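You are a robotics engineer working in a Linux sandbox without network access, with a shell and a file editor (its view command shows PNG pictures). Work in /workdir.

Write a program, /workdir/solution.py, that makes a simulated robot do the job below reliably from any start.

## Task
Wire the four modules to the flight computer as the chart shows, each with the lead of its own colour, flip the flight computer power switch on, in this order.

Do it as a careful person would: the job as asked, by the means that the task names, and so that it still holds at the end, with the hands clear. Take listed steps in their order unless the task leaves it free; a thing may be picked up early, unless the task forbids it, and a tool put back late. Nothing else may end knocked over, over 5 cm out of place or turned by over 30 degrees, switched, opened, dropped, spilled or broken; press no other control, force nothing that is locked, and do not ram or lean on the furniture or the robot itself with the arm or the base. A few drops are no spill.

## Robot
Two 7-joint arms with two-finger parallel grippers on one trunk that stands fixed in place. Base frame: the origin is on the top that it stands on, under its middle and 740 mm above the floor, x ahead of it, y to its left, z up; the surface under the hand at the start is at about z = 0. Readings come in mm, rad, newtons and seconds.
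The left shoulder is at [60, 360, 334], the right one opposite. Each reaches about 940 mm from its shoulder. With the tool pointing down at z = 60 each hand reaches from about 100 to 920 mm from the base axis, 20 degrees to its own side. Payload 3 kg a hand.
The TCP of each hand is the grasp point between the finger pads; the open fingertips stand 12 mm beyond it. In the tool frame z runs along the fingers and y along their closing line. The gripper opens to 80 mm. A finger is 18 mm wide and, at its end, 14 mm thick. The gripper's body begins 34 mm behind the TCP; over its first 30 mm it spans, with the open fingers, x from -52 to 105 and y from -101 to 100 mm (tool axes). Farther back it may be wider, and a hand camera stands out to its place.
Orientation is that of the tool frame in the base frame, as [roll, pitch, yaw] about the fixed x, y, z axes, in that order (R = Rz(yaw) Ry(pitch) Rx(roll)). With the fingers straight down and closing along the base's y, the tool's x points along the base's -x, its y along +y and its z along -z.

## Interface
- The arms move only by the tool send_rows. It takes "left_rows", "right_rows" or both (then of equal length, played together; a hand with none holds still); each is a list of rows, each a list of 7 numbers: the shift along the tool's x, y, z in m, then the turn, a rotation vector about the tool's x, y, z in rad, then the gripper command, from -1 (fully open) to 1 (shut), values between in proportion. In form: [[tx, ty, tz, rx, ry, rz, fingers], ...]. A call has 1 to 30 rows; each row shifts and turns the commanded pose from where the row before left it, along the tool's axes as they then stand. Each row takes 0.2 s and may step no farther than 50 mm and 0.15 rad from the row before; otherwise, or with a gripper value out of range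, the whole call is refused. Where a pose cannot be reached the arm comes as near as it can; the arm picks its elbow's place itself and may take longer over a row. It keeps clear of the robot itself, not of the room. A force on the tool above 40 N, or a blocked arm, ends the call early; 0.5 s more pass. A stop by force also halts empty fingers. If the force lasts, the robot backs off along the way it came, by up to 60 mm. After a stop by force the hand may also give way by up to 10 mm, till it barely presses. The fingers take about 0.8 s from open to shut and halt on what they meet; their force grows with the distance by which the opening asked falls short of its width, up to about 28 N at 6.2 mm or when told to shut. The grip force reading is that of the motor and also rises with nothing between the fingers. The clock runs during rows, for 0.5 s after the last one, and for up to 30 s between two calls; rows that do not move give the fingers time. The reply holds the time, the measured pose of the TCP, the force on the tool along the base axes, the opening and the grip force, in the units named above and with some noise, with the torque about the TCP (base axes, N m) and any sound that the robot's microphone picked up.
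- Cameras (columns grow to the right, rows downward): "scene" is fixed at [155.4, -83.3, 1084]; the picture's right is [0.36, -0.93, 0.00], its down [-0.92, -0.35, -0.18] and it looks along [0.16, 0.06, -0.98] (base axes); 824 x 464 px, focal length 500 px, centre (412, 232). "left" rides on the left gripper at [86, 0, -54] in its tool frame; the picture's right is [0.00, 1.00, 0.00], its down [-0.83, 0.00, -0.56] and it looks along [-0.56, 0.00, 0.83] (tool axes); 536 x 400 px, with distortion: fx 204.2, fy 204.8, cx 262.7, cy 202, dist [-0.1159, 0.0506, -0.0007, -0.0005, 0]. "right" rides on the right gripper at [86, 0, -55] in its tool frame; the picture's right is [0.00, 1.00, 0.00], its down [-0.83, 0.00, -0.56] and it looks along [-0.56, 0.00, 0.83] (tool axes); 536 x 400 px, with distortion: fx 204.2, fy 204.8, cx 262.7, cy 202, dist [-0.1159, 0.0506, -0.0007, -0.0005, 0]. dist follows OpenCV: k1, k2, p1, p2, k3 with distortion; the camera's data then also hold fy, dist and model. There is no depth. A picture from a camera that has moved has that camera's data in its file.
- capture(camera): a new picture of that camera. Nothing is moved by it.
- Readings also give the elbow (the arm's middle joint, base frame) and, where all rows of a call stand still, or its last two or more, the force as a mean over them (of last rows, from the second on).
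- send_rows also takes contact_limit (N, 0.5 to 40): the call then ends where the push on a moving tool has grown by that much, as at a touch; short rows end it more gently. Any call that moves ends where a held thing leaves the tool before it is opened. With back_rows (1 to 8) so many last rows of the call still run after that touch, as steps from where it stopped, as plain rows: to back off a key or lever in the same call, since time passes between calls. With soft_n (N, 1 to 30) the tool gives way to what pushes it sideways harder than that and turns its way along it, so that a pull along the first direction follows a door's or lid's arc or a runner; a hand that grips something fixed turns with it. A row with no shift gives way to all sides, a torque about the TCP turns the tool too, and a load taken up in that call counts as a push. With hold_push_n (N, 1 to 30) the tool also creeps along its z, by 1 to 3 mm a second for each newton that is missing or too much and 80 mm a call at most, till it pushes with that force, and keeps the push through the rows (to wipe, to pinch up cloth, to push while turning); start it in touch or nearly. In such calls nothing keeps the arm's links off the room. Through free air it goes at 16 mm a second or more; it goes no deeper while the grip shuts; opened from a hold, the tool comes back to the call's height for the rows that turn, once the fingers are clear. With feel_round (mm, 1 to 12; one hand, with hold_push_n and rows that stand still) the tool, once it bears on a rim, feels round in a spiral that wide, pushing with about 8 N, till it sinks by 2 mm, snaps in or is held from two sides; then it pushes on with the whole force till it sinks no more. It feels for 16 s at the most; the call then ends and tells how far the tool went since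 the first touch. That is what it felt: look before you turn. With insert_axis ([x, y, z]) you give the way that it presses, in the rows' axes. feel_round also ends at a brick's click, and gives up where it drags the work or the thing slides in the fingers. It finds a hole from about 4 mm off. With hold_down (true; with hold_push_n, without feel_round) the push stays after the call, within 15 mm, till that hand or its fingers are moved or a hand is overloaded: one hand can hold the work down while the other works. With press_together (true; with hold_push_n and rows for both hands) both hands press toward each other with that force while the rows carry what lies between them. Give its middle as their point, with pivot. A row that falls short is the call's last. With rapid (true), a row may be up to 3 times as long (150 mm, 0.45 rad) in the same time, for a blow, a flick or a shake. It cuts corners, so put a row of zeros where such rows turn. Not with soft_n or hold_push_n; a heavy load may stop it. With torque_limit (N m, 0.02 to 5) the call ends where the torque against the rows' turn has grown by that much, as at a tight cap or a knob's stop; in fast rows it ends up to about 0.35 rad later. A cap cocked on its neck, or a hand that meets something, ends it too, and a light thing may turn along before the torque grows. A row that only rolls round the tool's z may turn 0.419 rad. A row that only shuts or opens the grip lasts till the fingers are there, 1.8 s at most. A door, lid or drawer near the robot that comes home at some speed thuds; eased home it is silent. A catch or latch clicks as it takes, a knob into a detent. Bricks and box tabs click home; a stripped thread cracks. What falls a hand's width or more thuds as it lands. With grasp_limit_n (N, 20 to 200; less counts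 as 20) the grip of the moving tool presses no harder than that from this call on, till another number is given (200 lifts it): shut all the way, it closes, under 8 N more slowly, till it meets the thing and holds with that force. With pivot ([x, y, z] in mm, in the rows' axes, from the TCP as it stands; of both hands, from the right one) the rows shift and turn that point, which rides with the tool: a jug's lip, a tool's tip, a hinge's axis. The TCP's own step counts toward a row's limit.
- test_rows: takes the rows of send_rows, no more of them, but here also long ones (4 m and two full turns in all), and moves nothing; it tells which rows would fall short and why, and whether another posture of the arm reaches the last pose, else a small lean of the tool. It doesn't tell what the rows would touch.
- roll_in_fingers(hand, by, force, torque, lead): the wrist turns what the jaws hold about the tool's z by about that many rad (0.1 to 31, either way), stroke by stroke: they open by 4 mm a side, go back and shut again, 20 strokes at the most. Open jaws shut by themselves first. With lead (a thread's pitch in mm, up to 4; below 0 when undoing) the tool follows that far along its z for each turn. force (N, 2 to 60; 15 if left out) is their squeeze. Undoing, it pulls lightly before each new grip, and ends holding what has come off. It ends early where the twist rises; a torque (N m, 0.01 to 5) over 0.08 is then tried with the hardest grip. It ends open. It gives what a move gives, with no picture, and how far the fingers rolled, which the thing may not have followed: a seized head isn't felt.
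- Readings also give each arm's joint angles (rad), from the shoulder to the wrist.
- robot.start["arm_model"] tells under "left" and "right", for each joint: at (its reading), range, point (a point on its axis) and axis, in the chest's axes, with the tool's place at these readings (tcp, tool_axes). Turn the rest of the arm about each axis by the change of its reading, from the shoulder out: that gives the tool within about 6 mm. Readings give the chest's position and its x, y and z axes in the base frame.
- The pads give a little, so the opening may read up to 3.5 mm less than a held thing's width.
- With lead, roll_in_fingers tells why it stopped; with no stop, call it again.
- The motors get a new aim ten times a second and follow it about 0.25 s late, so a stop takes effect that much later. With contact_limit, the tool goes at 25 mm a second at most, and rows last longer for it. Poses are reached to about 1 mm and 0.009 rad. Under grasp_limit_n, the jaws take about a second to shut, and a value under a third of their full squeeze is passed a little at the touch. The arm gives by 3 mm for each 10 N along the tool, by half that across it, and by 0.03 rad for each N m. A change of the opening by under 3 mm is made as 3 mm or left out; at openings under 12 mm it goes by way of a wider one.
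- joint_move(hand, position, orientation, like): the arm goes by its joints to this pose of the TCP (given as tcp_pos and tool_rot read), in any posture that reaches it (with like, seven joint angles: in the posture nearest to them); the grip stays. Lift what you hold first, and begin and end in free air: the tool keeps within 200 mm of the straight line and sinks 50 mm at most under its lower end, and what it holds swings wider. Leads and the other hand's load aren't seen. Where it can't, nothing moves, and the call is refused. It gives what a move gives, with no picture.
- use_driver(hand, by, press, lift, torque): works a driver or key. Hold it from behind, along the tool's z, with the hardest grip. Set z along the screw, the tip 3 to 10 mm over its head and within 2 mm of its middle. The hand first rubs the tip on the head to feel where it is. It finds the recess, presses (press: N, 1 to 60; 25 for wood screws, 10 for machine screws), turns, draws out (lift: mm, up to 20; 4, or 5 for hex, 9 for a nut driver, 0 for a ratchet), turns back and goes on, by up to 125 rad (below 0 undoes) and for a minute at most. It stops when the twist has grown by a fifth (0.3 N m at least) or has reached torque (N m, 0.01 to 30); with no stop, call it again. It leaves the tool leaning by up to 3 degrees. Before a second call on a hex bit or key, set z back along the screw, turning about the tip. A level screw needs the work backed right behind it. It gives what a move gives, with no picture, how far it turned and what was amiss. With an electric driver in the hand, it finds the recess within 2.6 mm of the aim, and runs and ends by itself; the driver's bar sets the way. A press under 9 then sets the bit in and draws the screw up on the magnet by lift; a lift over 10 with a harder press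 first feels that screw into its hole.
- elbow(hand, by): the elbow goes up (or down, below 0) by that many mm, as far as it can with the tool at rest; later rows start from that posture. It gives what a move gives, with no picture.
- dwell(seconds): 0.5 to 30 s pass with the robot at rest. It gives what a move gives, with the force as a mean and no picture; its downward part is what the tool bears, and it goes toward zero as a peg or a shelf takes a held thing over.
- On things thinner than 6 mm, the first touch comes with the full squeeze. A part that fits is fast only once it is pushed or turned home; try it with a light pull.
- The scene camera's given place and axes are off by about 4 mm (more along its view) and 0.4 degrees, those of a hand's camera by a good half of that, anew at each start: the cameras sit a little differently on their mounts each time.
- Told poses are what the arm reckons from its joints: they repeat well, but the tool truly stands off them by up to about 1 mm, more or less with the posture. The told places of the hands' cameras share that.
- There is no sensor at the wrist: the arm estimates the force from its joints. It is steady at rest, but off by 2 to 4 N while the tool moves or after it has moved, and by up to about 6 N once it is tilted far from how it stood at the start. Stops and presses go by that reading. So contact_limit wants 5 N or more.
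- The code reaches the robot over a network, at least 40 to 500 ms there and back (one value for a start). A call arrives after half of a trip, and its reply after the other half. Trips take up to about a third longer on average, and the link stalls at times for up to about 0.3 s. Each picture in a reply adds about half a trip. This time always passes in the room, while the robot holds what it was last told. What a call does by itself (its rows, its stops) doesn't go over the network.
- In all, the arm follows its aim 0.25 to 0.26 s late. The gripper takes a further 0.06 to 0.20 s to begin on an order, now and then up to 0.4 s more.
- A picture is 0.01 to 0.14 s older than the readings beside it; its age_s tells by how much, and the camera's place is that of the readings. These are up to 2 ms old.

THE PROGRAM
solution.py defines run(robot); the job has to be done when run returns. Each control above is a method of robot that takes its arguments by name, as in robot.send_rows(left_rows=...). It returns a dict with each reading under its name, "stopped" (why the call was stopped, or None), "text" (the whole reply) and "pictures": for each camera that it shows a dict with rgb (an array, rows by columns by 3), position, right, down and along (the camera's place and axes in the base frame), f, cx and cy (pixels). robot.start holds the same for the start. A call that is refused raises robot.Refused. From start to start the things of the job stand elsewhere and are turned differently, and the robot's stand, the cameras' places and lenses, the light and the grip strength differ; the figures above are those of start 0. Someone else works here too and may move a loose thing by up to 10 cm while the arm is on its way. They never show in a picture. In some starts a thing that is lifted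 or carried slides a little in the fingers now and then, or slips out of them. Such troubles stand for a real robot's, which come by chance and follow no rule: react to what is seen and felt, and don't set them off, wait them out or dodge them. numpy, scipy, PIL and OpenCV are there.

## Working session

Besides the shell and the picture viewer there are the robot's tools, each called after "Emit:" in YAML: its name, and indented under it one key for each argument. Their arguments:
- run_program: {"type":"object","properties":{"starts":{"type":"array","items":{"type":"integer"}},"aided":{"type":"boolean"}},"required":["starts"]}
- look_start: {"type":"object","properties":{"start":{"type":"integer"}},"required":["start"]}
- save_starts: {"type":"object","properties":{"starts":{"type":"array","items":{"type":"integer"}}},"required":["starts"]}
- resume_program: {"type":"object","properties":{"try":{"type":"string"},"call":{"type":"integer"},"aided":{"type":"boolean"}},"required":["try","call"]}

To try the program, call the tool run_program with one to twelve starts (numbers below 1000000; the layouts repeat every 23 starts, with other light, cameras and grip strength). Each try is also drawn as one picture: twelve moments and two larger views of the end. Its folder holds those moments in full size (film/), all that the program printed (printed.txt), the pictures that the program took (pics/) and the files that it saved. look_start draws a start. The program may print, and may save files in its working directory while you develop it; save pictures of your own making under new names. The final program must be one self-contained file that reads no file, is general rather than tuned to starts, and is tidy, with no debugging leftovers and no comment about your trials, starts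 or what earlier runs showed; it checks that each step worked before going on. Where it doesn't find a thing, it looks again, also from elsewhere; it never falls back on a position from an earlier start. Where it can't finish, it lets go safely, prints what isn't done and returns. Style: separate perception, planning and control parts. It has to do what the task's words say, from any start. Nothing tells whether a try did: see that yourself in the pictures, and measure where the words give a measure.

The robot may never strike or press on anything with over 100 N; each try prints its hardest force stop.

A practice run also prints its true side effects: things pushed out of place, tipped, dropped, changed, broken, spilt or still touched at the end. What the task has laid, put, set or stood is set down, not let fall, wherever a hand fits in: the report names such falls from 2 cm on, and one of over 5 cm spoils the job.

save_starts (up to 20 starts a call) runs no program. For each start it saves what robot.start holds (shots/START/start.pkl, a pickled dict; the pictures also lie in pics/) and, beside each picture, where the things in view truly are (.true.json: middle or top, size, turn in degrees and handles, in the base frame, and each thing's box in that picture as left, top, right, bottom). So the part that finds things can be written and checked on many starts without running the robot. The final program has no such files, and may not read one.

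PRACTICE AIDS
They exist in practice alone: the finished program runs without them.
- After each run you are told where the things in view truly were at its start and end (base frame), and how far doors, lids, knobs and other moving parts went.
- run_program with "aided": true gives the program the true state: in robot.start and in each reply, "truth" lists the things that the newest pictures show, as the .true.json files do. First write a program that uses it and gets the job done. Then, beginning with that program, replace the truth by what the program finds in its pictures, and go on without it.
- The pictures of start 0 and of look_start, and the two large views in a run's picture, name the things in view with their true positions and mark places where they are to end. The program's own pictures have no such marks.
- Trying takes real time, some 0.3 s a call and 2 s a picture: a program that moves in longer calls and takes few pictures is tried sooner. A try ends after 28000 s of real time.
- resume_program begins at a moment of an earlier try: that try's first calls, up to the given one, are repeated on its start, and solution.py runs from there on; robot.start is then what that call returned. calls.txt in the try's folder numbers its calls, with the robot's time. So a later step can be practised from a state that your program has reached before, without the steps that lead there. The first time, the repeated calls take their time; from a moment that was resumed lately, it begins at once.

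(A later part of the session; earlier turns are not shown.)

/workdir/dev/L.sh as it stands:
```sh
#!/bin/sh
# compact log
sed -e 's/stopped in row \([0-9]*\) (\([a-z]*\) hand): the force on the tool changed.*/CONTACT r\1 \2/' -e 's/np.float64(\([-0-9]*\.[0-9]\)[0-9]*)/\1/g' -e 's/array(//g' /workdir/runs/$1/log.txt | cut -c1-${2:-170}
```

```bash
cd /workdir && cat src/e_control.py src/x_debug.py
```

```text
# =============================================================================================
# Control
# =============================================================================================

PULL_LIMIT = 10.0       # N; about what pulls a plug out
TOUCH_LIMIT = 12.0      # N; clear of the noise in the force


class Setback(Exception):
    """A step did not work."""


class Arm:
    """One arm with its hand and camera."""

    def __init__(self, robot, side):
        self.robot, self.side = robot, side
        self.sign = 1 if side == 'left' else -1
        self.reply = robot.start
        self.upright = list(self.reading('joint angles'))
        self.aside = hand((340, 560 * self.sign, 300))      # where it waits, out of the other's way
        self.command = FULL_OPENING
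        self.taken_at = None                                # the pose at which it took what it holds
        self.opening = FULL_OPENING                         # the opening with which it lets that go
        self.mount, self.grey, self.rig_frame = np.zeros(6), None, None

    def reading(self, name):
        return self.reply[f'{self.side}_{name}']

    @property
    def pose(self):
        return Frame(self.reading('tcp_pos'), Rotation.from_euler('xyz', self.reading('tool_rot')).as_matrix())

    @property
    def width(self):
        return self.reading('grip_width')

    @property
    def twisted(self):
        return np.abs(np.array(self.reading('joint angles'))[[2, 4]]).max() > 0.8

    def heard(self, sound):
        return any(line.startswith('heard') and sound in line for line in self.reply['text'].splitlines())

    def is_at(self, pose):
        off = pose.inv @ self.pose
        return np.linalg.norm(off.p) < 5 and Rotation.from_matrix(off.R).magnitude() < 0.06

    def rows(self, poses, step=45.0, turn=0.13):
        """Rows that lead in straight lines from the present pose through these."""
        rows, last = [], self.pose
        for pose in poses:
            rotation = Rotation.from_matrix(last.R.T @ pose.R).as_rotvec()
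            count = int(max(np.linalg.norm(pose.p - last.p) / step, np.linalg.norm(rotation) / turn)) + 1
            for k in range(count):
                axes = last.R @ Rotation.from_rotvec(rotation * k / count).as_matrix()
                shift = axes.T @ (pose.p - last.p) / count / 1000
                rows.append([*map(float, shift), *map(float, rotation / count), 1 - 2 * self.command / FULL_OPENING])
            last = pose
        return rows

    def play(self, *poses, step=45.0, **options):
        """Send the hand through these poses; tells whether that went without a stop."""
        rows = self.rows(poses, step)
        for first in range(0, len(rows), 30):
            self.reply = self.robot.send_rows(**{f'{self.side}_rows': rows[first:first + 30]}, **options)
            if self.reply['stopped'] or 'out of reach' in self.reply['text']:
                return False
        return True

    def move(self, *poses, **options):
        """Go through these poses, and make up for the error of a long way; tells whether the last was reached."""
        goal = poses[-1]
        return self.play(*poses, **options) and (self.is_at(goal) or self.play(goal, **options) and self.is_at(goal))

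    def go(self, *poses, **options):
        if not self.move(*poses, **options):
            raise Setback(f'the {self.side} arm was stopped on its way')

    def settle(self, pose, tolerance=0.4):
        """Come to a pose nearby as exactly as the joints allow."""
        for _ in range(3):
            off = self.pose.inv @ pose
            twist = np.r_[off.p, Rotation.from_matrix(off.R).as_rotvec()]
            if np.abs(twist[:3]).max() < tolerance:
                break
            self.play(self.pose.nudged(0.8 * twist))

    def reaches(self, poses):
        reply = self.robot.test_rows(**{f'{self.side}_rows': self.rows(poses, 1000.0, 1.5)})
        return 'fall short' not in reply['text']

    def untwist(self, pose):
        """Go to a pose in free air by the joints, into the posture nearest to that of the start."""
        angles = Rotation.from_matrix(pose.R).as_euler('xyz')
        with suppress(self.robot.Refused):
            self.reply = self.robot.joint_move(hand=self.side, position=pose.p.tolist(),
                                               orientation=angles.tolist(), like=self.upright)

    def travel(self, pose):
        """Go to a pose in free air, by the joints if the straight way is barred."""
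        if not self.move(pose):
            self.untwist(pose)
        if not self.is_at(pose):
            raise Setback(f'the {self.side} arm found no way')

    def rise(self):
        """Come up from the table; outward first, if the arm is folded too tightly for that."""
        high, low = approach(self.pose)
        if self.pose.p[2] < 120 and not self.move(self.pose.at_height(low.p[2]), low, high):
            self.move(high.at_height(self.pose.p[2]), high, contact_limit=TOUCH_LIMIT)

    def fingers(self, opening):
        self.command = opening
        self.play(self.pose)

    def take(self, widths, opening):
        """Shut the fingers on a thing that is about so wide, and that is to be let go with this opening."""
        self.taken_at, self.opening = self.pose, opening
        self.fingers(0)
        if not widths[0] < self.width < widths[1]:
            raise Setback('the fingers did not close on the lead alone')

    def release(self):
        """Open the fingers and lift them off."""
        self.taken_at = None
        self.fingers(self.opening)
        self.play(self.pose.shifted((0, 0, 30)), step=15)

    def put_down(self, place, above=1.5):
        """Bring what the hand holds to this place and heading, lower it as it was taken, and release it."""
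        turned = level((*place.p[:2], self.pose.p[2]), place.yaw - self.taken_at.yaw) @ Frame(R=self.taken_at.R)
        if self.width > 1:
            self.move(turned, step=20, contact_limit=PULL_LIMIT)
            self.play(self.pose.at_height(self.taken_at.p[2] + above), step=4, contact_limit=TOUCH_LIMIT)
        self.release()

    def look(self, rig=None):
        view = View(self.robot.capture(camera=self.side)['pictures'][self.side], self.pose, self.width)
        if self.grey is None:
            self.grey = table_grey(view)
        if rig:
            view.modules = rig.modules()
        return view.adjust(self.mount, self.grey)


class Job:
    MOST_MOVES = 48
    MOVES_IN_TURN = 8       # after so many on one lead, the others get their turn

    def __init__(self, robot):
        self.robot = robot
        self.arms = {1: Arm(robot, 'left'), -1: Arm(robot, 'right')}
        self.rig = None
        self.switched_on = False

    # --------------------------------------------------------------------------- both arms

    def move_both(self, pose_for):
        """Bring each arm to its pose in free air, together where that works."""
        poses = {arm: pose_for(arm) for arm in self.arms.values()}
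        rows = [arm.rows([pose]) for arm, pose in poses.items()]
        count = max(map(len, rows))
        if count <= 30:
            left, right = (r + [[0.0] * 6 + r[-1][6:]] * (count - len(r)) for r in rows)
            reply = self.robot.send_rows(left_rows=left, right_rows=right)
            for arm in poses:
                arm.reply = reply
        for arm, pose in poses.items():
            if not arm.is_at(pose):
                arm.travel(pose)

    def look_down(self, frame, x, y, z=230.0, lean=-0.15):
        """A picture by each hand, from y to its own side of the frame."""
        for arm in self.arms.values():
            arm.command = FULL_OPENING
        self.move_both(lambda arm: frame @ hand((x, y * arm.sign, z), lean=lean))
        return [arm.look(self.rig) for arm in self.arms.values()]

    def park(self):
        """Set down whatever is held, and bring both hands up and aside."""
        for arm in self.arms.values():
            if arm.taken_at is not None:
                in_place = self.rig.clears([arm.pose.at_height(arm.taken_at.p[2])], arm.opening)
                arm.put_down(arm.pose if in_place else carry_path(self.rig, arm.pose, 0)[1])
            arm.rise()
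        with suppress(Setback):
            if not all(arm.is_at(arm.aside) for arm in self.arms.values()):
                self.move_both(lambda arm: arm.aside)
        for arm in self.arms.values():
            if arm.twisted or not arm.is_at(arm.aside):
                arm.untwist(arm.aside)

    def nearer_arm(self, point):
        return self.arms[1 if point[1] > 0 else -1]

    # ------------------------------------------------------------------ the rig and the chart

    def find_rig(self):
        self.move_both(lambda arm: arm.pose.at_height(max(arm.pose.p[2], 400)))
        self.move_both(lambda arm: hand((400, 220 * arm.sign, 400)))
        for x, y in ((400, 190), (450, 260), (340, 150), (450, 380)):
            frame = find_computer(self.look_down(Frame(), x, y))
            if frame is not None:
                break
        else:
            raise Setback('the flight computer was not found')
        self.park()
        modules, ports = {}, None
        for arm in self.arms.values():
            self.calibrate_arm(arm, frame)
            modules.update(self.find_modules(arm))
            ports = ports or self.read_chart(arm)
            self.park()
        if len(modules) < len(COLOURS) or ports is None:
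            raise Setback('a module was not found' if ports else 'the chart could not be read')
        sockets = [Socket(f'the {colour} module', colour, y, True) for colour, y in modules.items()]
        sockets += [Socket(f'port {PORTS[k]}', colour, PORT_Y[k], False) for colour, k in ports.items()]
        frames = [arm.rig_frame for arm in self.arms.values()]
        self.rig = Rig(level(np.mean([f.p for f in frames], 0), np.mean([f.yaw for f in frames])), sockets)

    def calibrate_arm(self, arm, frame):
        """Fit the arm's camera and the rig's frame, as this arm finds it, to the port labels."""
        s, views = arm.sign, []
        poses = [hand((-30, 90 * s, 150)), hand((-25, 10 * s, 125), -0.7 * s), hand((0, 0, 150), lean=-0.4),
                 hand((-25, -10 * s, 125), 0.7 * s), hand((-30, -90 * s, 150)), hand((-45, 0, 115), lean=0.12)]
        for rise in (0, 35):
            for pose in poses:
                arm.travel(frame @ pose.shifted((0, 0, rise)))
                views.append(arm.look())
            found = calibrate(views, frame, arm.grey)
            if found:
                arm.mount, arm.rig_frame = found
                note('calibrated', arm.side, arm.mount[:3], np.degrees(arm.mount[3:]), arm.rig_frame.p, np.degrees(arm.rig_frame.yaw))
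                return
        raise Setback('the port labels could not be made out')

    def find_modules(self, arm):
        """The places of the modules on this arm's side."""
        modules = {}
        for y in (250, 180, 330):
            arm.travel(arm.rig_frame @ hand((-50, y * arm.sign, 140)))
            seen = find_modules([arm.look()], arm.rig_frame)
            modules = {**{colour: place for colour, place in seen.items() if place * arm.sign > 0}, **modules}
            if len(modules) >= len(COLOURS) / 2:
                break
        return modules

    def read_chart(self, arm):
        for x, y, z in ((0, 0, 410), (-40, 60, 380), (-20, -60, 440)):
            arm.travel(arm.rig_frame @ hand((x, y * arm.sign, z), lean=0.3))
            ports = read_chart(arm.look(), arm.rig_frame)
            if ports:
                return ports
        return None

    # ------------------------------------------------------------------------ the leads

    def check_sockets(self):
        """Look whether each plug that was put in is still home, from close by where in doubt."""
        views = self.look_down(self.rig.frame, -55, 200)
        for socket in self.rig.sockets:
            seat = self.rig.frame @ socket.seat
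            if socket.filled and not sits_at(views, socket.colour, seat):
                self.park()
                arm, socket.filled = self.nearer_arm(seat.p), False
                for pose in (hand((-5, 0, 120), lean=-0.3), hand((-20, 0, 85))):
                    arm.travel(seat @ pose)
                    socket.filled = socket.filled or sits_at([arm.look(self.rig)], socket.colour, seat)
                self.park()
        return views

    def trace(self, colour, views, doubts):
        """Map the table and trace one lead, with more pictures until all of it shows."""
        frame = self.rig.frame
        further = [(-165, 220, 240, -0.35), (-30, 400, 190), (-60, 140, 170)]
        for count in range(len(further) + 1):
            table = TableMap(views, self.rig.solids(), (30, frame.p[0] + 110), (-650, 650))
            lead = table.lead(colour, self.rig.seats(colour))
            whole = lead and CABLE_STEP * len(lead.cable) > 0.7 * CABLE_LENGTH
            if count == len(further) or whole and count >= doubts:
                break
            views = views + self.look_down(frame, *further[count])
        if lead is None or len(lead.cable) < 12:
            raise Setback(f'the {colour} lead was not found')
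        note('lead', colour, len(lead.cable) * 5, [p and (p.pose.p[:2].round().tolist(), round(np.degrees(p.pose.yaw)), round(float(p.quality), 2), p.on_side) for p in lead.plugs], lead.cable[[0, -1]].round().tolist())
        return table, lead

    def look_close(self, arm, near):
        """A map of the table round a point, from where the hand stands."""
        return TableMap([arm.look(self.rig)], self.rig.solids(), *(near[:2, None] + (-70, 70)))

    def pick(self, arm, colour, expected, grip):
        """Look at the plug twice on the way down and take it; gives its pose in the tool's frame."""
        arm.command = grip.opening
        arm.go(*approach(expected @ grip.tool))
        table = self.look_close(arm, expected.p)
        room = Room(table, self.rig, colour)
        seen = [plug.level for plug in table.plugs(colour) if np.linalg.norm(plug.pose.p - expected.p) < 25]
        if not seen or not room.suits(seen[0], grip):
            raise Setback('the plug does not lie free where it was seen')
        arm.go((seen[0] @ grip.tool).shifted((0, 0, 30)), contact_limit=TOUCH_LIMIT)
        plug = measure_plug(table.views + [arm.look(self.rig)], colour, seen[0])
        note('pick', plug.pose.p, np.degrees(Rotation.from_matrix(plug.pose.R).as_euler('xyz')), plug.quality, plug.on_side)
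        if plug.quality < 0.5 or plug.on_side:
            raise Setback('the plug does not lie flat')
        tool = plug.level @ grip.tool
        arm.go(tool.shifted((0, 0, 13)), contact_limit=TOUCH_LIMIT)
        arm.settle(tool.shifted((0, 0, 13)), 0.7)
        arm.go(tool, step=3, contact_limit=TOUCH_LIMIT)
        arm.settle(tool)
        held = Frame(arm.pose.inv(plug.level.p) * (1, 0, 1), grip.tool.inv.R)
        arm.take(grip.widths, grip.opening)
        return held

    def carry(self, arm, grip, tools):
        arm.go(*tools, step=20, contact_limit=PULL_LIMIT)
        if not grip.widths[0] < arm.width < grip.widths[1]:
            raise Setback('the plug slipped from the fingers')

    def insert(self, arm, socket, grip, held):
        """Line the held plug up with its socket and push it home; tells whether it snapped in."""
        ahead, stand_off = arm.rig_frame.R[:, 0], arm.pose
        for feeling in (False, True):
            view = arm.look(self.rig)
            pose, quality = fit_plug([view], socket.colour, view.tool @ held, grip.play)
            slid = (view.tool @ held).inv @ pose
            note('held', slid.p, np.degrees(Rotation.from_matrix(slid.R).as_rotvec()), quality, arm.width)
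            if quality < 0.4 or np.linalg.norm(slid.p) > 5:
                return False
            home = arm.rig_frame @ socket.seat @ pose.inv @ view.tool
            before = home.shifted(-15 * ahead)
            arm.go(before.shifted((0, 0, 6) - 12 * ahead), before, step=15, contact_limit=TOUCH_LIMIT)
            arm.settle(before, 0.3)
            if feeling:
                arm.play(home.shifted(-10 * ahead))
                arm.play(*[arm.pose] * 10, hold_push_n=22, feel_round=4, insert_axis=(arm.pose.R.T @ ahead).tolist())
            else:
                arm.play(home.shifted(8 * ahead), step=2, contact_limit=22)
            note('push', socket.name, arm.heard('snap'), (arm.pose.p - home.p).round(1))
            if arm.heard('snap'):
                return True
            arm.play(before.shifted(-12 * ahead), step=5)
            self.carry(arm, grip, [stand_off])
        return False

    def do_carry(self, arm, colour, move):
        held = self.pick(arm, colour, move.start, move.grip)
        if move.socket:
            self.carry(arm, move.grip, carry_path(self.rig, arm.pose, move.socket.y))
            if self.insert(arm, move.socket, move.grip, held):
                move.socket.filled = True
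                return arm.release()
        else:
            self.carry(arm, move.grip, carry_path(self.rig, arm.pose, 0)[:2])
        arm.put_down(move.spot @ move.grip.tool)

    def do_drag(self, arm, colour, move):
        arm.command = PINCH_OPENING
        arm.go(*approach(move.start))
        table = self.look_close(arm, move.start.p)
        cable = move.start.inv(np.insert(table.places(table.tints[colour] > 1), 2, 0, axis=1))
        cable = cable[(np.abs(cable[:, :2]) < (6, 11)).all(1)]
        if len(cable) < 5:
            raise Setback('the cable is no longer where it was seen')
        pinch = move.start @ Frame((0, np.median(cable[:, 1]), 0))
        arm.go(pinch.shifted((0, 0, 20)), contact_limit=TOUCH_LIMIT)
        arm.go(pinch.shifted((0, 0, 3)), step=4, contact_limit=TOUCH_LIMIT)
        arm.play(pinch.shifted((0, 0, -2)), step=0.8, contact_limit=8)
        touching = arm.pose
        arm.play(touching.shifted((0, 0, 2.5)))
        arm.settle(touching.shifted((0, 0, 0.7)), 0.3)
        note('pinch', touching.p[2], arm.pose.p[2])
        arm.take((1.0, 6.5), PINCH_RELEASE)
        arm.move(pinch.at_height(DRAG_Z), move.end, step=15, contact_limit=PULL_LIMIT)
        arm.put_down(arm.pose, above=6)

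    def wire(self):
        """Look, make the best move and look again, until all plugs are seen to be home."""
        done, turns, doubts = [], dict.fromkeys(COLOURS, 0), 0
        for count in itertools.count():
            try:
                views = self.check_sockets()
                if not self.rig.unwired() or count == self.MOST_MOVES:
                    return
                colour = min(self.rig.unwired(), key=lambda colour: turns[colour] // self.MOVES_IN_TURN)
                turns[colour] += 1
                table, lead = self.trace(colour, views, doubts // 2)
                self.park()
                moves = plan_moves(Room(table, self.rig, colour), lead, done)
                move = next((move for move in moves[:20] if self.arms[move.sign].reaches(move.tools)), None)
                if move is None:
                    raise Setback(f'the {colour} lead is out of reach')
                note('MOVE', colour, self.arms[move.sign].side, round(move.cost), move.start.p[:2].round(), round(np.degrees(move.start.yaw)), *((move.socket.name if move.socket else move.spot.p[:2].round(), move.grip.back, move.grip.lean) if isinstance(move, Carry) else ('drag', move.end.p[:2].round())))
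                done.append(move)
                (self.do_carry if isinstance(move, Carry) else self.do_drag)(self.arms[move.sign], colour, move)
                doubts = 0
            except Setback as setback:
                note('SETBACK', setback)
                if count >= self.MOST_MOVES:
                    raise
                doubts += 1
            self.park()

    # ----------------------------------------------------------------------- the switch

    def find_switch(self, arm):
        arm.command = FULL_OPENING
        for height in (175, 210):
            views = []
            for pose in (hand((20, 0, height), -0.5), hand((20, -140, height), 0.5), hand((50, -70, height), lean=-0.3)):
                arm.travel(arm.rig_frame @ pose)
                views.append(arm.look())
            cap = find_switch(views, arm.rig_frame)
            note('switch', cap)
            if cap is not None:
                return cap
        raise Setback('the power switch was not found')

    def switch_on(self):
        """Tip the lever over with the shut fingers, and see that it stays there."""
        self.park()
        arm = self.nearer_arm(self.rig.frame(COMPUTER_TOP[1].mean(0)))
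        cap = self.find_switch(arm)
        for farther in (0, 2, 4):
            if cap[0] < SWITCH_PIVOT_X:
                arm.command = 0
                start = arm.rig_frame @ hand(cap + (-24, 0, 7))
                arm.go(start.at_height(140), start.at_height(105))
                arm.go(start, step=8, contact_limit=TOUCH_LIMIT)
                arm.play(start.shifted(arm.rig_frame.R[:, 0] * (25 + farther)), step=3, contact_limit=20)
                note('pushed', arm.rig_frame.inv(arm.pose.p), arm.heard('click'))
                arm.move(start, start.at_height(150))
                cap = self.find_switch(arm)
        self.switched_on = cap[0] > SWITCH_PIVOT_X

    def report(self):
        if self.rig is None:
            print('Not done: no lead is wired.')
        for socket in self.rig.sockets if self.rig else []:
            if not socket.filled:
                print(f'Not done: the {socket.colour} lead is not in {socket.name}.')
        print('Done: all leads are wired and the power is on.' if self.switched_on else 'Not done: the power is not on.')


def run(robot):
    job = Job(robot)
    try:
        job.find_rig()
        job.wire()
        if not job.rig.unwired():
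            job.switch_on()
    except (Setback, robot.Refused) as reason:
        print(f'Stopped: {reason}.')
    job.park()
    job.report()


import pickle, time, traceback
np.set_printoptions(precision=2, suppress=True, linewidth=170)
_CAP, _N = 1100, [0]
def note(*a):
    if a[0] == 'survey':
        return
    a = [round(float(x), 2) if isinstance(x, (float, np.floating)) else x for x in a]
    with open('log.txt', 'a') as f: print('#%d' % _N[0], *a, file=f)
class _Rec:
    def __init__(s, robot):
        s._r, s.start, s.Refused = robot, robot.start, robot.Refused
        s._keep('start', {}, robot.start)
    def _keep(s, name, kw, r):
        d = dict(r)
        if d.get('pictures'):
            d['pictures'] = {c: {k: (cv2.imencode('.png', np.ascontiguousarray(v))[1] if k == 'rgb' else v) for k, v in p.items()} for c, p in d['pictures'].items() if name != 'start'}
        with open('rec.pkl', 'ab') as f: pickle.dump((name, kw, d), f)
    def __getattr__(s, name):
        def call(**kw):
            _N[0] += 1
            try: r = getattr(s._r, name)(**kw)
            except s.Refused as e:
                s._keep(name, kw, {'refused': str(e)}); note('REFUSED', name, e); raise
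            s._keep(name, kw, r)
            ex = [l[:260] for l in r['text'].split('\n') if not l.startswith(('left_', 'right_', 'chest', 'time_s', 'every row', 'stops so far', 'taken')) and 'joints allow' not in l]
            if ex: note('  .', name, r.get('time_s'), *ex)
            if (r.get('time_s') or 0) > _CAP: raise SystemExit('time cap')
            return r
        return call
_run = run
def run(robot):
    t = time.time()
    try: _run(_Rec(robot))
    except BaseException:
        note('CRASH', traceback.format_exc()); print('CRASH', traceback.format_exc()[-400:])
    note('END', round(time.time() - t))
```

```bash
cd /workdir && cat src/c_perception.py; cat dev/S.sh; cat dev/mk.py; cat dev/t2.py; cat dev/m.py
```

```text
def read_chart(view, frame):
    """The port of each colour, from the lines under the computer's box on the chart; or None."""
    axes = np.array([[0, -1.0, 0], [-0.3, 0, -0.954]]) @ frame.R.T
    flat = lambda image: view.patch(image, frame((185, 0, 230)), axes, (640, 360), 2.0)
    value = flat(view.hsv[..., 2])
    paper = cv2.dilate(cv2.blur(flat(view.white), (5, 5)), np.ones((121, 121), np.uint8))
    coloured = np.max([flat(view.tint(colour)) for colour in COLOURS], axis=0) > 1.4
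    dark = ((value < 0.55 * paper) & ~coloured).astype(np.uint8)
    _, _, stats, _ = cv2.connectedComponentsWithStats(cv2.morphologyEx(dark, cv2.MORPH_OPEN, np.ones((3, 3))))
    for left, top, width, height, area in stats[1:]:
        if not (120 < width < 460 and 1.5 < width / height < 3.5 and area > 0.5 * width * height):
            continue
        band = np.s_[top + height + round(0.03 * width):top + height + round(0.12 * width), left:left + width]
        places = {}
        for colour in COLOURS:
            line = flat(view.tint(colour))[band].sum(0) / (0.09 * width)
            if line.max() > 0.6:
                across = np.median(np.flatnonzero(line > 0.6 * line.max())) / width
                places[colour] = (across - 0.5) / 0.147 + (len(PORTS) - 1) / 2
        note('chart', {c: round(float(p), 2) for c, p in places.items()})
        ports = {colour: round(p) for colour, p in places.items() if abs(p - round(p)) < 0.35}
        if len(set(ports.values()) & set(range(len(PORTS)))) == len(COLOURS):
            return ports
    return None


# ------------------------------------------------------------------------------------ plugs

def outline(view, colour, pose, body):
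    """The points of a plug's outline that show, and its normals in the picture."""
    corners = view.project(pose(body))
    hull = cv2.convexHull(corners.astype(np.float32), returnPoints=False).ravel()
    points, normals = [], []
    for a, b in zip(hull, np.roll(hull, -1)):
        side = corners[b] - corners[a]
        count = round(np.linalg.norm(body[b] - body[a]) / 2)
        if np.linalg.norm(side) > 2 and count > 1:
            normal = np.array([side[1], -side[0]]) / np.linalg.norm(side)
            points += [body[a] + (body[b] - body[a]) * (k + 0.5) / count for k in range(count)]
            normals += [normal * np.sign(normal @ (corners[a] - corners.mean(0)))] * count
    points, normals = np.reshape(points, (-1, 3)), np.reshape(normals, (-1, 2))
    hidden = view.blocked | view.cover([pose(PLUG_BOOT)] + view.modules.get(colour, []))
    shown = sample(~hidden, view.project(pose(points))) > 0.99
    return points[shown], normals[shown]


def find_edges(view, colour, uv, normals, reach):
    """Where the colour ends, within reach of each pixel position, measured along its normal; or NaN."""
    steps = np.arange(-reach, reach + 0.01, 0.25)
    places = uv[:, None] + steps[None, :, None] * normals[:, None]

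    def beside(*offsets):
        return np.mean([sample(view.tint(colour), places + offset * normals[:, None]) for offset in offsets], axis=0)

    inner, outer = beside(-1.5, -2.5), beside(2.0, 3.0)
    falls = beside(-0.4, -1.0, -1.6) - beside(0.4, 1.0, 1.6) - 0.4 * (steps / reach) ** 2
    falls = np.where((inner > 1.1) & (outer < 0.55 * inner), falls, 0)
    return np.where(falls.max(1) > 0.2, (uv * normals).sum(1) + steps[falls.argmax(1)], np.nan)


def fit_plug(views, colour, guess, spread, body=PLUG_BODY):
    """A plug's pose from its outline, and the share of the outline that agrees with it.

    spread tells how far each of the six parts of the pose may be expected to lie from the guess."""
    spread, twist = np.array(spread, float), np.zeros(6)

    def gaps(twist):
        pose = guess.nudged(twist)
        return np.concatenate([(view.project(pose(points)) * normals).sum(1) - edges
                               for view, points, normals, edges in marks])

    for reach in (7, 4, 2, 2):
        marks, pose = [], guess.nudged(twist)
        for view in views:
            points, normals = outline(view, colour, pose, body)
            marks.append((view, points, normals, find_edges(view, colour, view.project(pose(points)), normals, reach)))
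        if np.isfinite(gaps(twist)).sum() < 5:
            return guess, 0.0
        robust = lambda t: np.arctan(np.nan_to_num(gaps(t)) * 2 / reach) * reach / 2
        twist = least_squares(lambda t: np.r_[robust(t), t / spread], twist, x_scale=spread, max_nfev=12).x
    return guess.nudged(twist), np.mean(np.abs(np.nan_to_num(gaps(twist), nan=9)) < 1.0)


def plug_heading(view, colour, middle):
    """The heading of a plug, from its shape and from the black boot and the cable behind it."""
    yaws = np.radians(np.arange(0, 360, 6))
    poses = [level(middle, yaw) for yaw in yaws]
    look = lambda image, points: sample(image, view.project(np.array([pose(points) for pose in poses]))).mean(1)
    own = np.minimum(view.tint(colour), 1.5) / 1.5
    black = np.clip(1 - view.hsv[..., 2] / np.median(look(view.hsv[..., 2], [(0, 25, 0)])), 0, 1) * (1 - own)
    body = look(own, box((-11, 11), (-7, 7), (6,))) - look(own, box((-8, 0, 8), (-15, 15), (0,)))
    boot = look(black, box((-21, -18), (0,), (1,))) - 0.7 * look(black, box((-24,), (-11, 11), (1,)))
    score = body + 1.5 * boot + look(own, box((-28, -32), (0,), (-1,)))
    return yaws[score.argmax()]


@dataclass
class Plug:
    pose: Frame
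    quality: float
    on_side: bool = False

    @property
    def level(self):
        """Its pose, taken as flat on the table."""
        return level((*self.pose.p[:2], PLUG_HALF[2]), self.pose.yaw)


LYING = (20, 20, 0.7, 0.03, 0.04, 0.5)


def measure_plug(views, colour, guess):
    """The plug that lies on the table about here, flat or on its side."""
    flat = Plug(*fit_plug(views, colour, level((*guess.p[:2], PLUG_HALF[2]), guess.yaw), LYING))
    if flat.quality > 0.85:
        return flat
    upright = level((*guess.p[:2], PLUG_HALF[1]), guess.yaw)
    side = Plug(*fit_plug(views, colour, upright, LYING, PLUG_BODY[:, [0, 2, 1]]), on_side=True)
    return side if side.quality > flat.quality + 0.1 else flat


def sits_at(views, colour, seat):
    """Does a plug of this colour sit at this pose, in the view that shows the place best?"""
    views = [view for view in views if view.sees(seat(box((-30, -5), (-12, 12), (0,)))).all()]
    if not views:
        return False
    view = min(views, key=lambda view: np.linalg.norm(view.pose.p - seat.p))
    pose, quality = fit_plug([view], colour, seat, (3, 1, 0.5, 0.03, 0.03, 0.08))
    note('sits', colour, seat.p.round(), seat.inv(pose.p), quality)
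    return quality > 0.5 and np.linalg.norm(pose.p - seat.p) < 4


# ------------------------------------------------------------------------------------ leads

CABLE_STEP = 5.0


@dataclass
class Lead:
    """What shows of a lead: its cable from end to end, and the loose plug at either end, if seen."""
    cable: np.ndarray
    plugs: list

    def plug_place(self, end):
        """Where the plug at this end is, or must be if it is hidden."""
        if self.plugs[end]:
            return self.plugs[end].pose.p[:2]
        tip, inner = self.cable[[0, 3] if end == 0 else [-1, -4]]
        return tip + 35 * (tip - inner) / np.linalg.norm(tip - inner)


class TableMap:
    """The table from above, each place taken from the view that shows it best."""
    CELL = 1.5

    def __init__(self, views, solids, x_range, y_range):
        self.views = views
        self.corner = np.array([x_range[0], y_range[0]], float)
        x, y = np.meshgrid(np.arange(*x_range, self.CELL), np.arange(*y_range, self.CELL), indexing='ij')
        ground = np.stack([x, y, np.full_like(x, 4.0)], -1)
        self.tints = {colour: np.zeros(x.shape, np.float32) for colour in COLOURS}
        self.source, least = np.full(x.shape, -1), np.full(x.shape, np.inf)
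        for index, view in enumerate(views):
            uv, ray = view.project(ground), ground - view.pose.p
            cost = (ray ** 2).sum(-1) / np.abs(ray[..., 2]) * np.interp(view.margin(uv), (20, 50), (3, 1))
            better = (sample(~(view.blocked | view.cover(solids, 2)), uv) > 0.99) & (cost < least)
            self.source[better], least[better] = index, cost[better]
            for colour in COLOURS:
                self.tints[colour][better] = sample(view.tint(colour), uv[better])
        self.masks = {colour: tint > 1 for colour, tint in self.tints.items()}
        disc = cv2.getStructuringElement(cv2.MORPH_ELLIPSE, (7, 7))
        self.thick = {colour: cv2.morphologyEx(mask.astype(np.uint8), cv2.MORPH_OPEN, disc)
                      for colour, mask in self.masks.items()}

    def cells(self, points):
        """Pixel positions in the map's arrays."""
        return ((np.asarray(points)[..., :2] - self.corner) / self.CELL)[..., ::-1]

    def places(self, mask):
        return np.argwhere(mask) * self.CELL + self.corner

    def distance_to(self, mask):
        """A function that tells how far points are from the nearest cell of the mask."""
        distances = distance_transform_edt(~mask) * self.CELL if mask.any() else np.full(mask.shape, 1e3)
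        return lambda points: sample(distances, self.cells(points))

    def plugs(self, colour):
        """The plugs of this colour that lie in the open."""
        count, blobs, stats, middles = cv2.connectedComponentsWithStats(self.thick[colour])
        found = []
        for k in range(1, count):
            if 250 < stats[k, cv2.CC_STAT_AREA] * self.CELL ** 2 < 1500:
                middle = np.r_[middles[k][::-1] * self.CELL + self.corner, PLUG_HALF[2]]
                view = self.views[np.bincount(self.source[blobs == k]).argmax()]
                middle += (view.pose.p - middle) * (1, 1, 0) * 3 / view.pose.p[2]
                found.append(measure_plug([view], colour, level(middle, plug_heading(view, colour, middle))))
        return sorted((plug for plug in found if plug.quality > 0.5), key=lambda plug: -plug.quality)

    def lead(self, colour, seats):
        """The lead of this colour, given the poses of those of its plugs that are home; or None."""
        plugs = self.plugs(colour)[:2 - len(seats)]
        ends = [pose((BOOT_END, 0, 0))[:2] for pose in seats + [plug.pose for plug in plugs]]
        tint = cv2.GaussianBlur(self.tints[colour], (0, 0), 1.0)
        ridge = (tint > 0.55) & (tint > 0.8 * cv2.dilate(tint, np.ones((5, 5), np.uint8)))
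        places = self.places(ridge)
        for plug in plugs:
            places = places[(np.abs(plug.pose.inv(np.c_[places, np.zeros(len(places))])[:, :2]) > (22, 14)).any(1)]
        if len(places) < 30:
            return None
        _, group = np.unique(np.floor(places / 4), axis=0, return_inverse=True)
        group = group.ravel()
        nodes = np.stack([np.bincount(group, axis) / np.bincount(group) for axis in places.T], 1)
        nodes = np.r_[np.reshape(ends, (-1, 2)), nodes]
        gaps = cdist(nodes, nodes)
        costs = np.where(gaps < 70, np.maximum(gaps, gaps ** 2 / 6), 0)

        def farthest(start):
            reach = dijkstra(np.where(gaps < 40, gaps, 0), indices=start)
            return int(np.where(np.isfinite(reach), reach, -1).argmax())

        first = 0 if ends else farthest(int((gaps < 60).sum(1).argmax()))
        last = 1 if len(ends) == 2 else farthest(first)
        before = dijkstra(costs, indices=first, return_predecessors=True)[1]
        if before[last] < 0:
            last, plugs = farthest(first), plugs[:max(0, 1 - len(seats))]
        path = [last]
        while path[-1] != first:
            path.append(before[path[-1]])
        return Lead(even_curve(nodes[path[::-1]]), ([None] * len(seats) + plugs + [None, None])[:2])


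def even_curve(points, step=CABLE_STEP):
    """A smoothed curve through the points, with even steps."""
    along = np.r_[0, np.cumsum(np.linalg.norm(np.diff(points, axis=0), axis=1))]
    curve = np.stack([np.interp(np.arange(0, along[-1] + step / 2, step), along, axis) for axis in points.T], 1)
    curve[1:-1] = (curve[:-2] + curve[1:-1] + curve[2:]) / 3
    return curve


def find_switch(views, frame):
    """The middle of the switch's red cap on top of the computer, in the rig's frame; or None."""
    grid = np.stack(np.meshgrid(np.arange(15, 85.0), np.arange(-100, 100.0), np.arange(58, 92.0)), -1).reshape(-1, 3)
    for view in views:
        grid = grid[sample(view.tint('red'), view.project(frame(grid))) > 1.5]
    return grid.mean(0) if 300 < len(grid) < 9000 else None
#!/bin/sh
# one line per move
/workdir/dev/L.sh $1 400 | grep -vE " sits | calib| module (red|green|blue|yellow) | chart " | sed '/CRASH/,$d' | python3 -c "
import sys,re
out='';last=''
for l in sys.stdin:
    l=l.strip(); w=l.split()
    if len(w)<2: continue
    k=w[1]; rest=' '.join(w[2:])
    rest=re.sub(r'\s+',' ',rest).replace('[ ','[').replace('. ',' ').replace('.]',']').replace('.0,',',').replace('.0]',']').replace(', False','').replace(' False','' if k=='pick' else ' NO').replace('the ','').replace(' module','-m')
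    if k=='lead': out+='\n'+w[0]+' '+re.sub(r' \[\[.*','',rest).replace(', ',',').replace('None','-').replace('[','').replace(']','').replace('0.','.')
    elif k=='MOVE': out+=' => '+re.sub(r'^(l|r)\w+ ',r'\1',' '.join(rest.split()[1:])).replace(' 8.0 ',' ').replace('24.3 0.0','boot')
    elif k=='pick':
        if float(rest.split('] ')[-1].split()[0])<0.7 or 'True' in rest: out+=' |pk '+rest.split('] ')[-1]
    elif k=='pinch':
        if float(w[2])>13.5: out+=' |pz '+rest
    elif k=='push': out+=' |ok' if 'True' in rest else ' |push '+re.sub(r'^(port .|\w+-m) ','',rest)
    elif k=='held':
        if float(w[-2])<0.55 or abs(float(re.findall(r'-?[\d.]+',rest)[0]))>2.8: out+=' |held '+re.sub(r'(\.\d)\d',r'\1',rest)
    elif k=='.':
        if 'CONTACT' in rest and 'heard' not in rest: out+=' c'+w[0][1:]
        elif 'test_rows' in rest: out+=' t!'
        elif 'heard: snap' in rest and 'pop' not in rest and 'since' not in rest: pass
        else: out+=' <'+w[0]+' '+' '.join(rest.split()[2:])[:${2:-50}]+'>'
    elif k=='SETBACK': out+=' |SB'+w[0]+' '+rest[:32]
    elif k in('switch','pushed'): pass
    else: out+=' |'+w[0]+' '+k+' '+rest[:60]
print(out)
"
# cache of rig + calibration per run, and survey pairs
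__name__='x'
exec(open('/workdir/dev/t1.py').read())
import os
def cached(d):
    f=f'/workdir/runs/{d}/setup.pkl'
    if not os.path.exists(f):
        j=setup(d)
        pickle.dump(dict(cal={a.side:(a.mount,a.grey,a.rig_frame.p,a.rig_frame.yaw) for a in j.arms.values()},frame=(j.rig.frame.p,j.rig.frame.yaw),sockets=[s.__dict__ for s in j.rig.sockets]),open(f,'wb'))
    D=pickle.load(open(f,'rb'))
    return Rig(level(*D['frame']),[Socket(**s) for s in D['sockets']]),D['cal']
def surveys(d):
    rig,cal=cached(d); W=views_of(loadrec(d))
    for n in W:
        if n+1 in W and n>38 and abs(W[n][2]['left_tcp_pos'][2]-230)<6 and W[n][0]=='left':
            vs=[mkview(W[n],cal),mkview(W[n+1],cal)]
            for v in vs: v.modules=rig.modules()
            truth=(vs[0].truth or [])+(vs[1].truth or [])
            for s in rig.sockets:
                p=(rig.frame@s.seat).p
                s.filled=any(t['name']=='plug' and np.linalg.norm(np.array(t['centre'])-p)<5 for t in truth)
            yield n,rig,vs,truth
exec(open('/workdir/dev/mk.py').read())
def show(m):
    return f"{m.cost:.0f}{'LR'[m.sign<0]} {m.start.p[:2].round().astype(int).tolist()}/{np.degrees(m.start.yaw):.0f} "+((f"{m.socket.name if m.socket else m.spot.p[:2].round().tolist()} {m.grip.back:.0f}/{m.grip.lean}") if isinstance(m,Carry) else f"drag {m.end.p[:2].round().tolist()}")
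for it in sys.argv[1:]:
    d,ns=it.split(':'); ns=[int(n) for n in ns.split(',')]
    for n,rig,vs,truth in surveys(d):
        if not any(abs(n-k)<5 for k in ns): continue
        T=TableMap(vs,rig.solids(),(30,565),(-650,650))
        for c in rig.unwired()[:2]:
            t=time.time(); L=T.lead(c,rig.seats(c)); ms=plan_moves(Room(T,rig,c),L,[])
            print(d,n,c,'%.1fs'%(time.time()-t),len(ms),' | '.join(show(m) for m in ms[:3]))
# survey maps: python3 dev/m.py 019_start4:387,400 ... -> ortho-rectified colour picture of the table
exec(open('/workdir/dev/mk.py').read())
import argparse
a=argparse.ArgumentParser(); a.add_argument('items',nargs='+'); a.add_argument('-c',type=int,default=2); a.add_argument('-s',type=float,default=0.9); a=a.parse_args()
def ortho(vs,rig,s):
    T=TableMap(vs,[],(110,520),(rig.frame.p[1]-470,rig.frame.p[1]+470))
    x,y=np.meshgrid(np.arange(110,520,1/s),np.arange(rig.frame.p[1]-470,rig.frame.p[1]+470,1/s),indexing='ij')
    G=np.stack([x,y,0*x+4],-1); src=cv2.resize(T.source.astype(np.float32),x.shape[::-1],interpolation=cv2.INTER_NEAREST); im=np.zeros(x.shape+(3,))
    for k,v in enumerate(vs):
        uv=v.project(G).astype(np.float32); im[src==k]=cv2.remap(v.image*190,uv[...,0],uv[...,1],cv2.INTER_CUBIC)[src==k]
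    im=np.ascontiguousarray(np.clip(im[::-1,::-1],0,255).astype(np.uint8))
    for yy in range(-400,600,100):
        u=int((rig.frame.p[1]+470-yy)*s); cv2.putText(im,str(yy),(u-10,im.shape[0]-3),0,0.3,(0,0,0)); im[-14:-11,max(u-1,0):max(u+1,0)]=0
    for xx in (200,300,400): cv2.putText(im,str(xx),(1,int((520-xx)*s)+3),0,0.3,(0,0,0))
    return im
ims=[]
for it in a.items:
    d,ns=it.split(':'); rig,cal=cached(d); W=views_of(loadrec(d))
    P=[n for n in W if n+1 in W and n>38 and abs(W[n][2]['left_tcp_pos'][2]-230)<6 and W[n][0]=='left']
    for t in ns.split(','):
        sel=[n for n in P if int(t.split('-')[0])-5<=n<=int(t.split('-')[1])] if '-' in t else [max(n for n in P if n<=int(t))]
        for n in sel:
            ms=[n,n+1]+([n+3,n+4] if n+3 in W and n+4 in W and W[n+3][2]['left_tcp_pos'][2]>200 else [])
            ims.append(lab(ortho([mkview(W[m],cal) for m in ms],rig,a.s),f'{d[4:]} #{n}'))
save(grid(ims,a.c))
```

```bash
cd /workdir && for s in 11 12 14; do echo "== $s"; dev/S.sh 019_start$s; done
```

```text
== 11

#41 yellow 430 (430,-370,-16,1),(467,-251,-18,.86) => l225 [398 -230] 6 drag [318 -233]
#63 yellow 425 (388,-210,18,1),(430,-370,-8,1) => l45 [388 -210] 18 yellow-m 0.28 |ok
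#89 yellow 430 -,(329,-178,-52,.94) => l0 [329 -178] -52 port A 0 |ok
#123 green 435 (234,229,34,1),(302,126,36,.91) => r10 [302 126] 36 green-m 0 |ok
#146 green 430 -,(241,160,95,.98) => r4 [241 160] 95 port F 0.14 |ok
#176 blue 430 (367,-28,16,1),(369,-157,12,.85) => l0 [367 -28] 16 port C 0 |ok
#202 blue 435 -,(371,-159,-4,.82) => l335 [220 -108] -72 drag [199 -74] c209 |pz 15.9 16.7
#233 blue 440 -,(327,-168,-18,1) => r14 [327 -168] -18 blue-m 0 |ok |SB#268 red lead was not found |SB#281 red lead was not found |SB#300 red lead was not found |SB#313 red lead was not found |SB#326 red lead was not found |SB#339 red lead was not found |SB#358 red lead was not found |SB#371 red lead was not found |SB#384 red lead was not found |SB#397 red lead was not found |SB#416 red lead was not found |SB#435 red lead was not found |SB#455 red lead was not found |SB#475 red lead was not found |SB#494 red lead was not found |SB#513 red lead was not found |SB#526 red lead was not found |SB#545 red lead was not found |SB#558 red lead was not found |SB#571 red lead was not found |SB#584 red lead was not found |SB#604 red lead was not found |SB#623 red lead was not found |SB#642 red lead was not found |SB#655 red lead was not found |SB#668 red lead was not found |SB#681 red lead was not found |SB#700 red lead was not found |SB#719 red lead was not found |SB#732 red lead was not found |SB#745 red lead was not found |SB#764 red lead was not found |SB#783 red lead was not found |SB#802 red lead was not found
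== 12

#48 green 430 (350,260,-11,.97),(374,381,-10,.9) => r39 [350 260] -11 green-m 0 |ok
#72 green 430 -,(318,181,75,1) => l234 [297 104] 73 drag [239 22]
#95 green 430 -,(275,88,64,.91) => r4 [275 88] 64 port F 0.14 |ok
#122 yellow 430 (353,-275,31,1),(418,-380,32,1) => l50 [353 -275] 31 yellow-m 0.28 |ok
#147 yellow 430 -,(358,-208,-77,.85) => l0 [358 -208] -77 port A 0 |ok
#173 blue 425 (471,-118,-15,1),(477,-243,-21,.95) => r230 [394 -105] 2 drag [296 -123]
#193 blue 430 (371,-99,15,1),(479,-242,-7,.93) => l226 [393 -241] 4 drag [313 -241]
#224 blue 430 (371,-99,17,1),(398,-231,8,1) => r0 [398 -231] 8 blue-m 0 |ok
#254 blue 430 -,(372,-99,17,1) => l0 [372 -99] 17 port C 0 |ok
#288 red 425 (332,149,16,1),(362,29,15,1) => l51 [332 149] 16 red-m 0.28 c307 |push NO [-6.4 -0.6 -0.2] <#313 left tool went since first touch: [2.5, -1.4, -1.1> |push NO [-6.9 -2.1 -1.6]
#328 red 430 (358,34,-26,1),(364,310,19,1) => r74 [364 310] 19 red-m 0.28 c345 |push NO [-7.8 0.3 -0.1] <#354 right tool went since first touch: [8.6, -0.8, 1.4> |ok
#361 red 430 -,(356,35,-27,1) => r0 [356 35] -27 port E boot c380 |push NO [-2.5 0.8 -1 ] |held [3.6 0.1 0.9] [0.0 -0.5 0.4] 0.7 5.4 <#389 right tool went since first touch: [2.3, -3, -4] s> |push NO [-2.5 -2.3 -4.8] |SB#391 plug slipped from fingers
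#404 red 435 -,(428,-48,-22,.92,True) => l260 [356 17] -42 drag [276 20]
#425 red 435 -,(367,-31,-39,.95) => r100 [367 -31] -39 [314 -12] 0
#453 yellow 460 -,(442,190,-95,.96) => l200 [393 190] 8 drag [353 189] <#463 heard: pop>
#472 yellow 430 -,(399,192,-8,.68) => r18 [399 192] -8 yellow-m 0.28 c491 |push NO [-0.5 -0.4 1.6] <#498 right tool went since first touch: [5.1, -0.1, 1.4> |push NO [0.4 0.1 2.5]
#509 yellow 425 -,(389,170,-21,.62) => r18 [389 170] -21 yellow-m 0.28 c525 |push NO [-6.2 0.7 1.6] |held [2.9 -0 0.3] [0.0 0.4 -0.0] 0.8 18.9 <#533 right tool went since first touch: [4.9, -1.2, 2.9> |push NO [-0.6 -1.2 2.8]
#544 yellow 425 -,(363,193,-4,.65) => r18 [363 193] -4 yellow-m 0.28 c562 |push NO [-0.5 -0.5 1 ] <#571 right tool went since first touch: [6.2, -0.8, 1.1> |push NO [1.7 -0.6 2.5]
#582 yellow 420 -,(362,145,-8,.93) => r18 [362 145] -8 yellow-m 0.28
== 14

#44 green 430 (378,245,31,1),(337,360,27,.98) => r32 [378 245] 31 green-m 0 |ok
#70 green 430 -,(310,187,84,1) => r4 [310 187] 84 port F 0.14 |ok
#92 yellow 430 (342,-333,-39,1),(419,-236,-39,.89) => r211 [389 -214] -14 drag [352 -230] c99
#117 yellow 430 (341,-333,-20,.98),(390,-219,9,.79) => l36 [390 -219] 9 yellow-m 0.28 |ok
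#140 yellow 430 -,(301,-202,-74,.94) => l0 [301 -202] -74 port A 0 |ok
#179 blue 130 (375,-58,30,.84),(394,-166,-30,.82) |SB#180 blue lead is out of reach
#199 blue 130 (375,-58,30,.87),(394,-166,-31,.8) |SB#200 blue lead is out of reach
#218 blue 130 (375,-58,30,.87),(394,-166,-31,.8) |SB#219 blue lead is out of reach
#237 blue 115 (394,-166,-31,.8),(362,-67,36,.56) |SB#238 blue lead is out of reach
#256 blue 130 (375,-58,30,.84),(394,-166,-31,.8) |SB#257 blue lead is out of reach
#275 blue 120 (394,-166,-31,.8),(362,-67,36,.51) |SB#276 blue lead is out of reach
#294 blue 130 (375,-58,30,.84),(394,-166,-30,.8) |SB#295 blue lead is out of reach
#313 blue 130 (375,-58,30,.87),(394,-166,-31,.82) |SB#314 blue lead is out of reach |SB#339 red lead was not found |SB#352 red lead was not found |SB#371 red lead was not found |SB#390 red lead was not found |SB#415 red lead was not found |SB#428 red lead was not found |SB#447 red lead was not found |SB#467 red lead was not found
#480 blue 130 (375,-58,31,.91),(394,-166,-31,.8) |SB#481 blue lead is out of reach
#493 blue 120 (394,-166,-31,.8),(362,-67,37,.53) |SB#494 blue lead is out of reach
#506 blue 130 (375,-58,30,.87),(394,-166,-31,.82) |SB#507 blue lead is out of reach
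#525 blue 130 (375,-58,31,.87),(394,-166,-30,.8) |SB#526 blue lead is out of reach
#544 blue 130 (375,-58,30,.87),(394,-166,-30,.8) |SB#545 blue lead is out of reach
#557 blue 130 (375,-58,30,.89),(394,-166,-30,.8) |SB#558 blue lead is out of reach
#576 blue 120 (394,-166,-31,.82),(362,-68,37,.57) |SB#577 blue lead is out of reach
```

```bash
cd /workdir && python3 dev/m.py 019_start11:41,268 019_start14:44,179 -c 2
```

```text
(no output)
```

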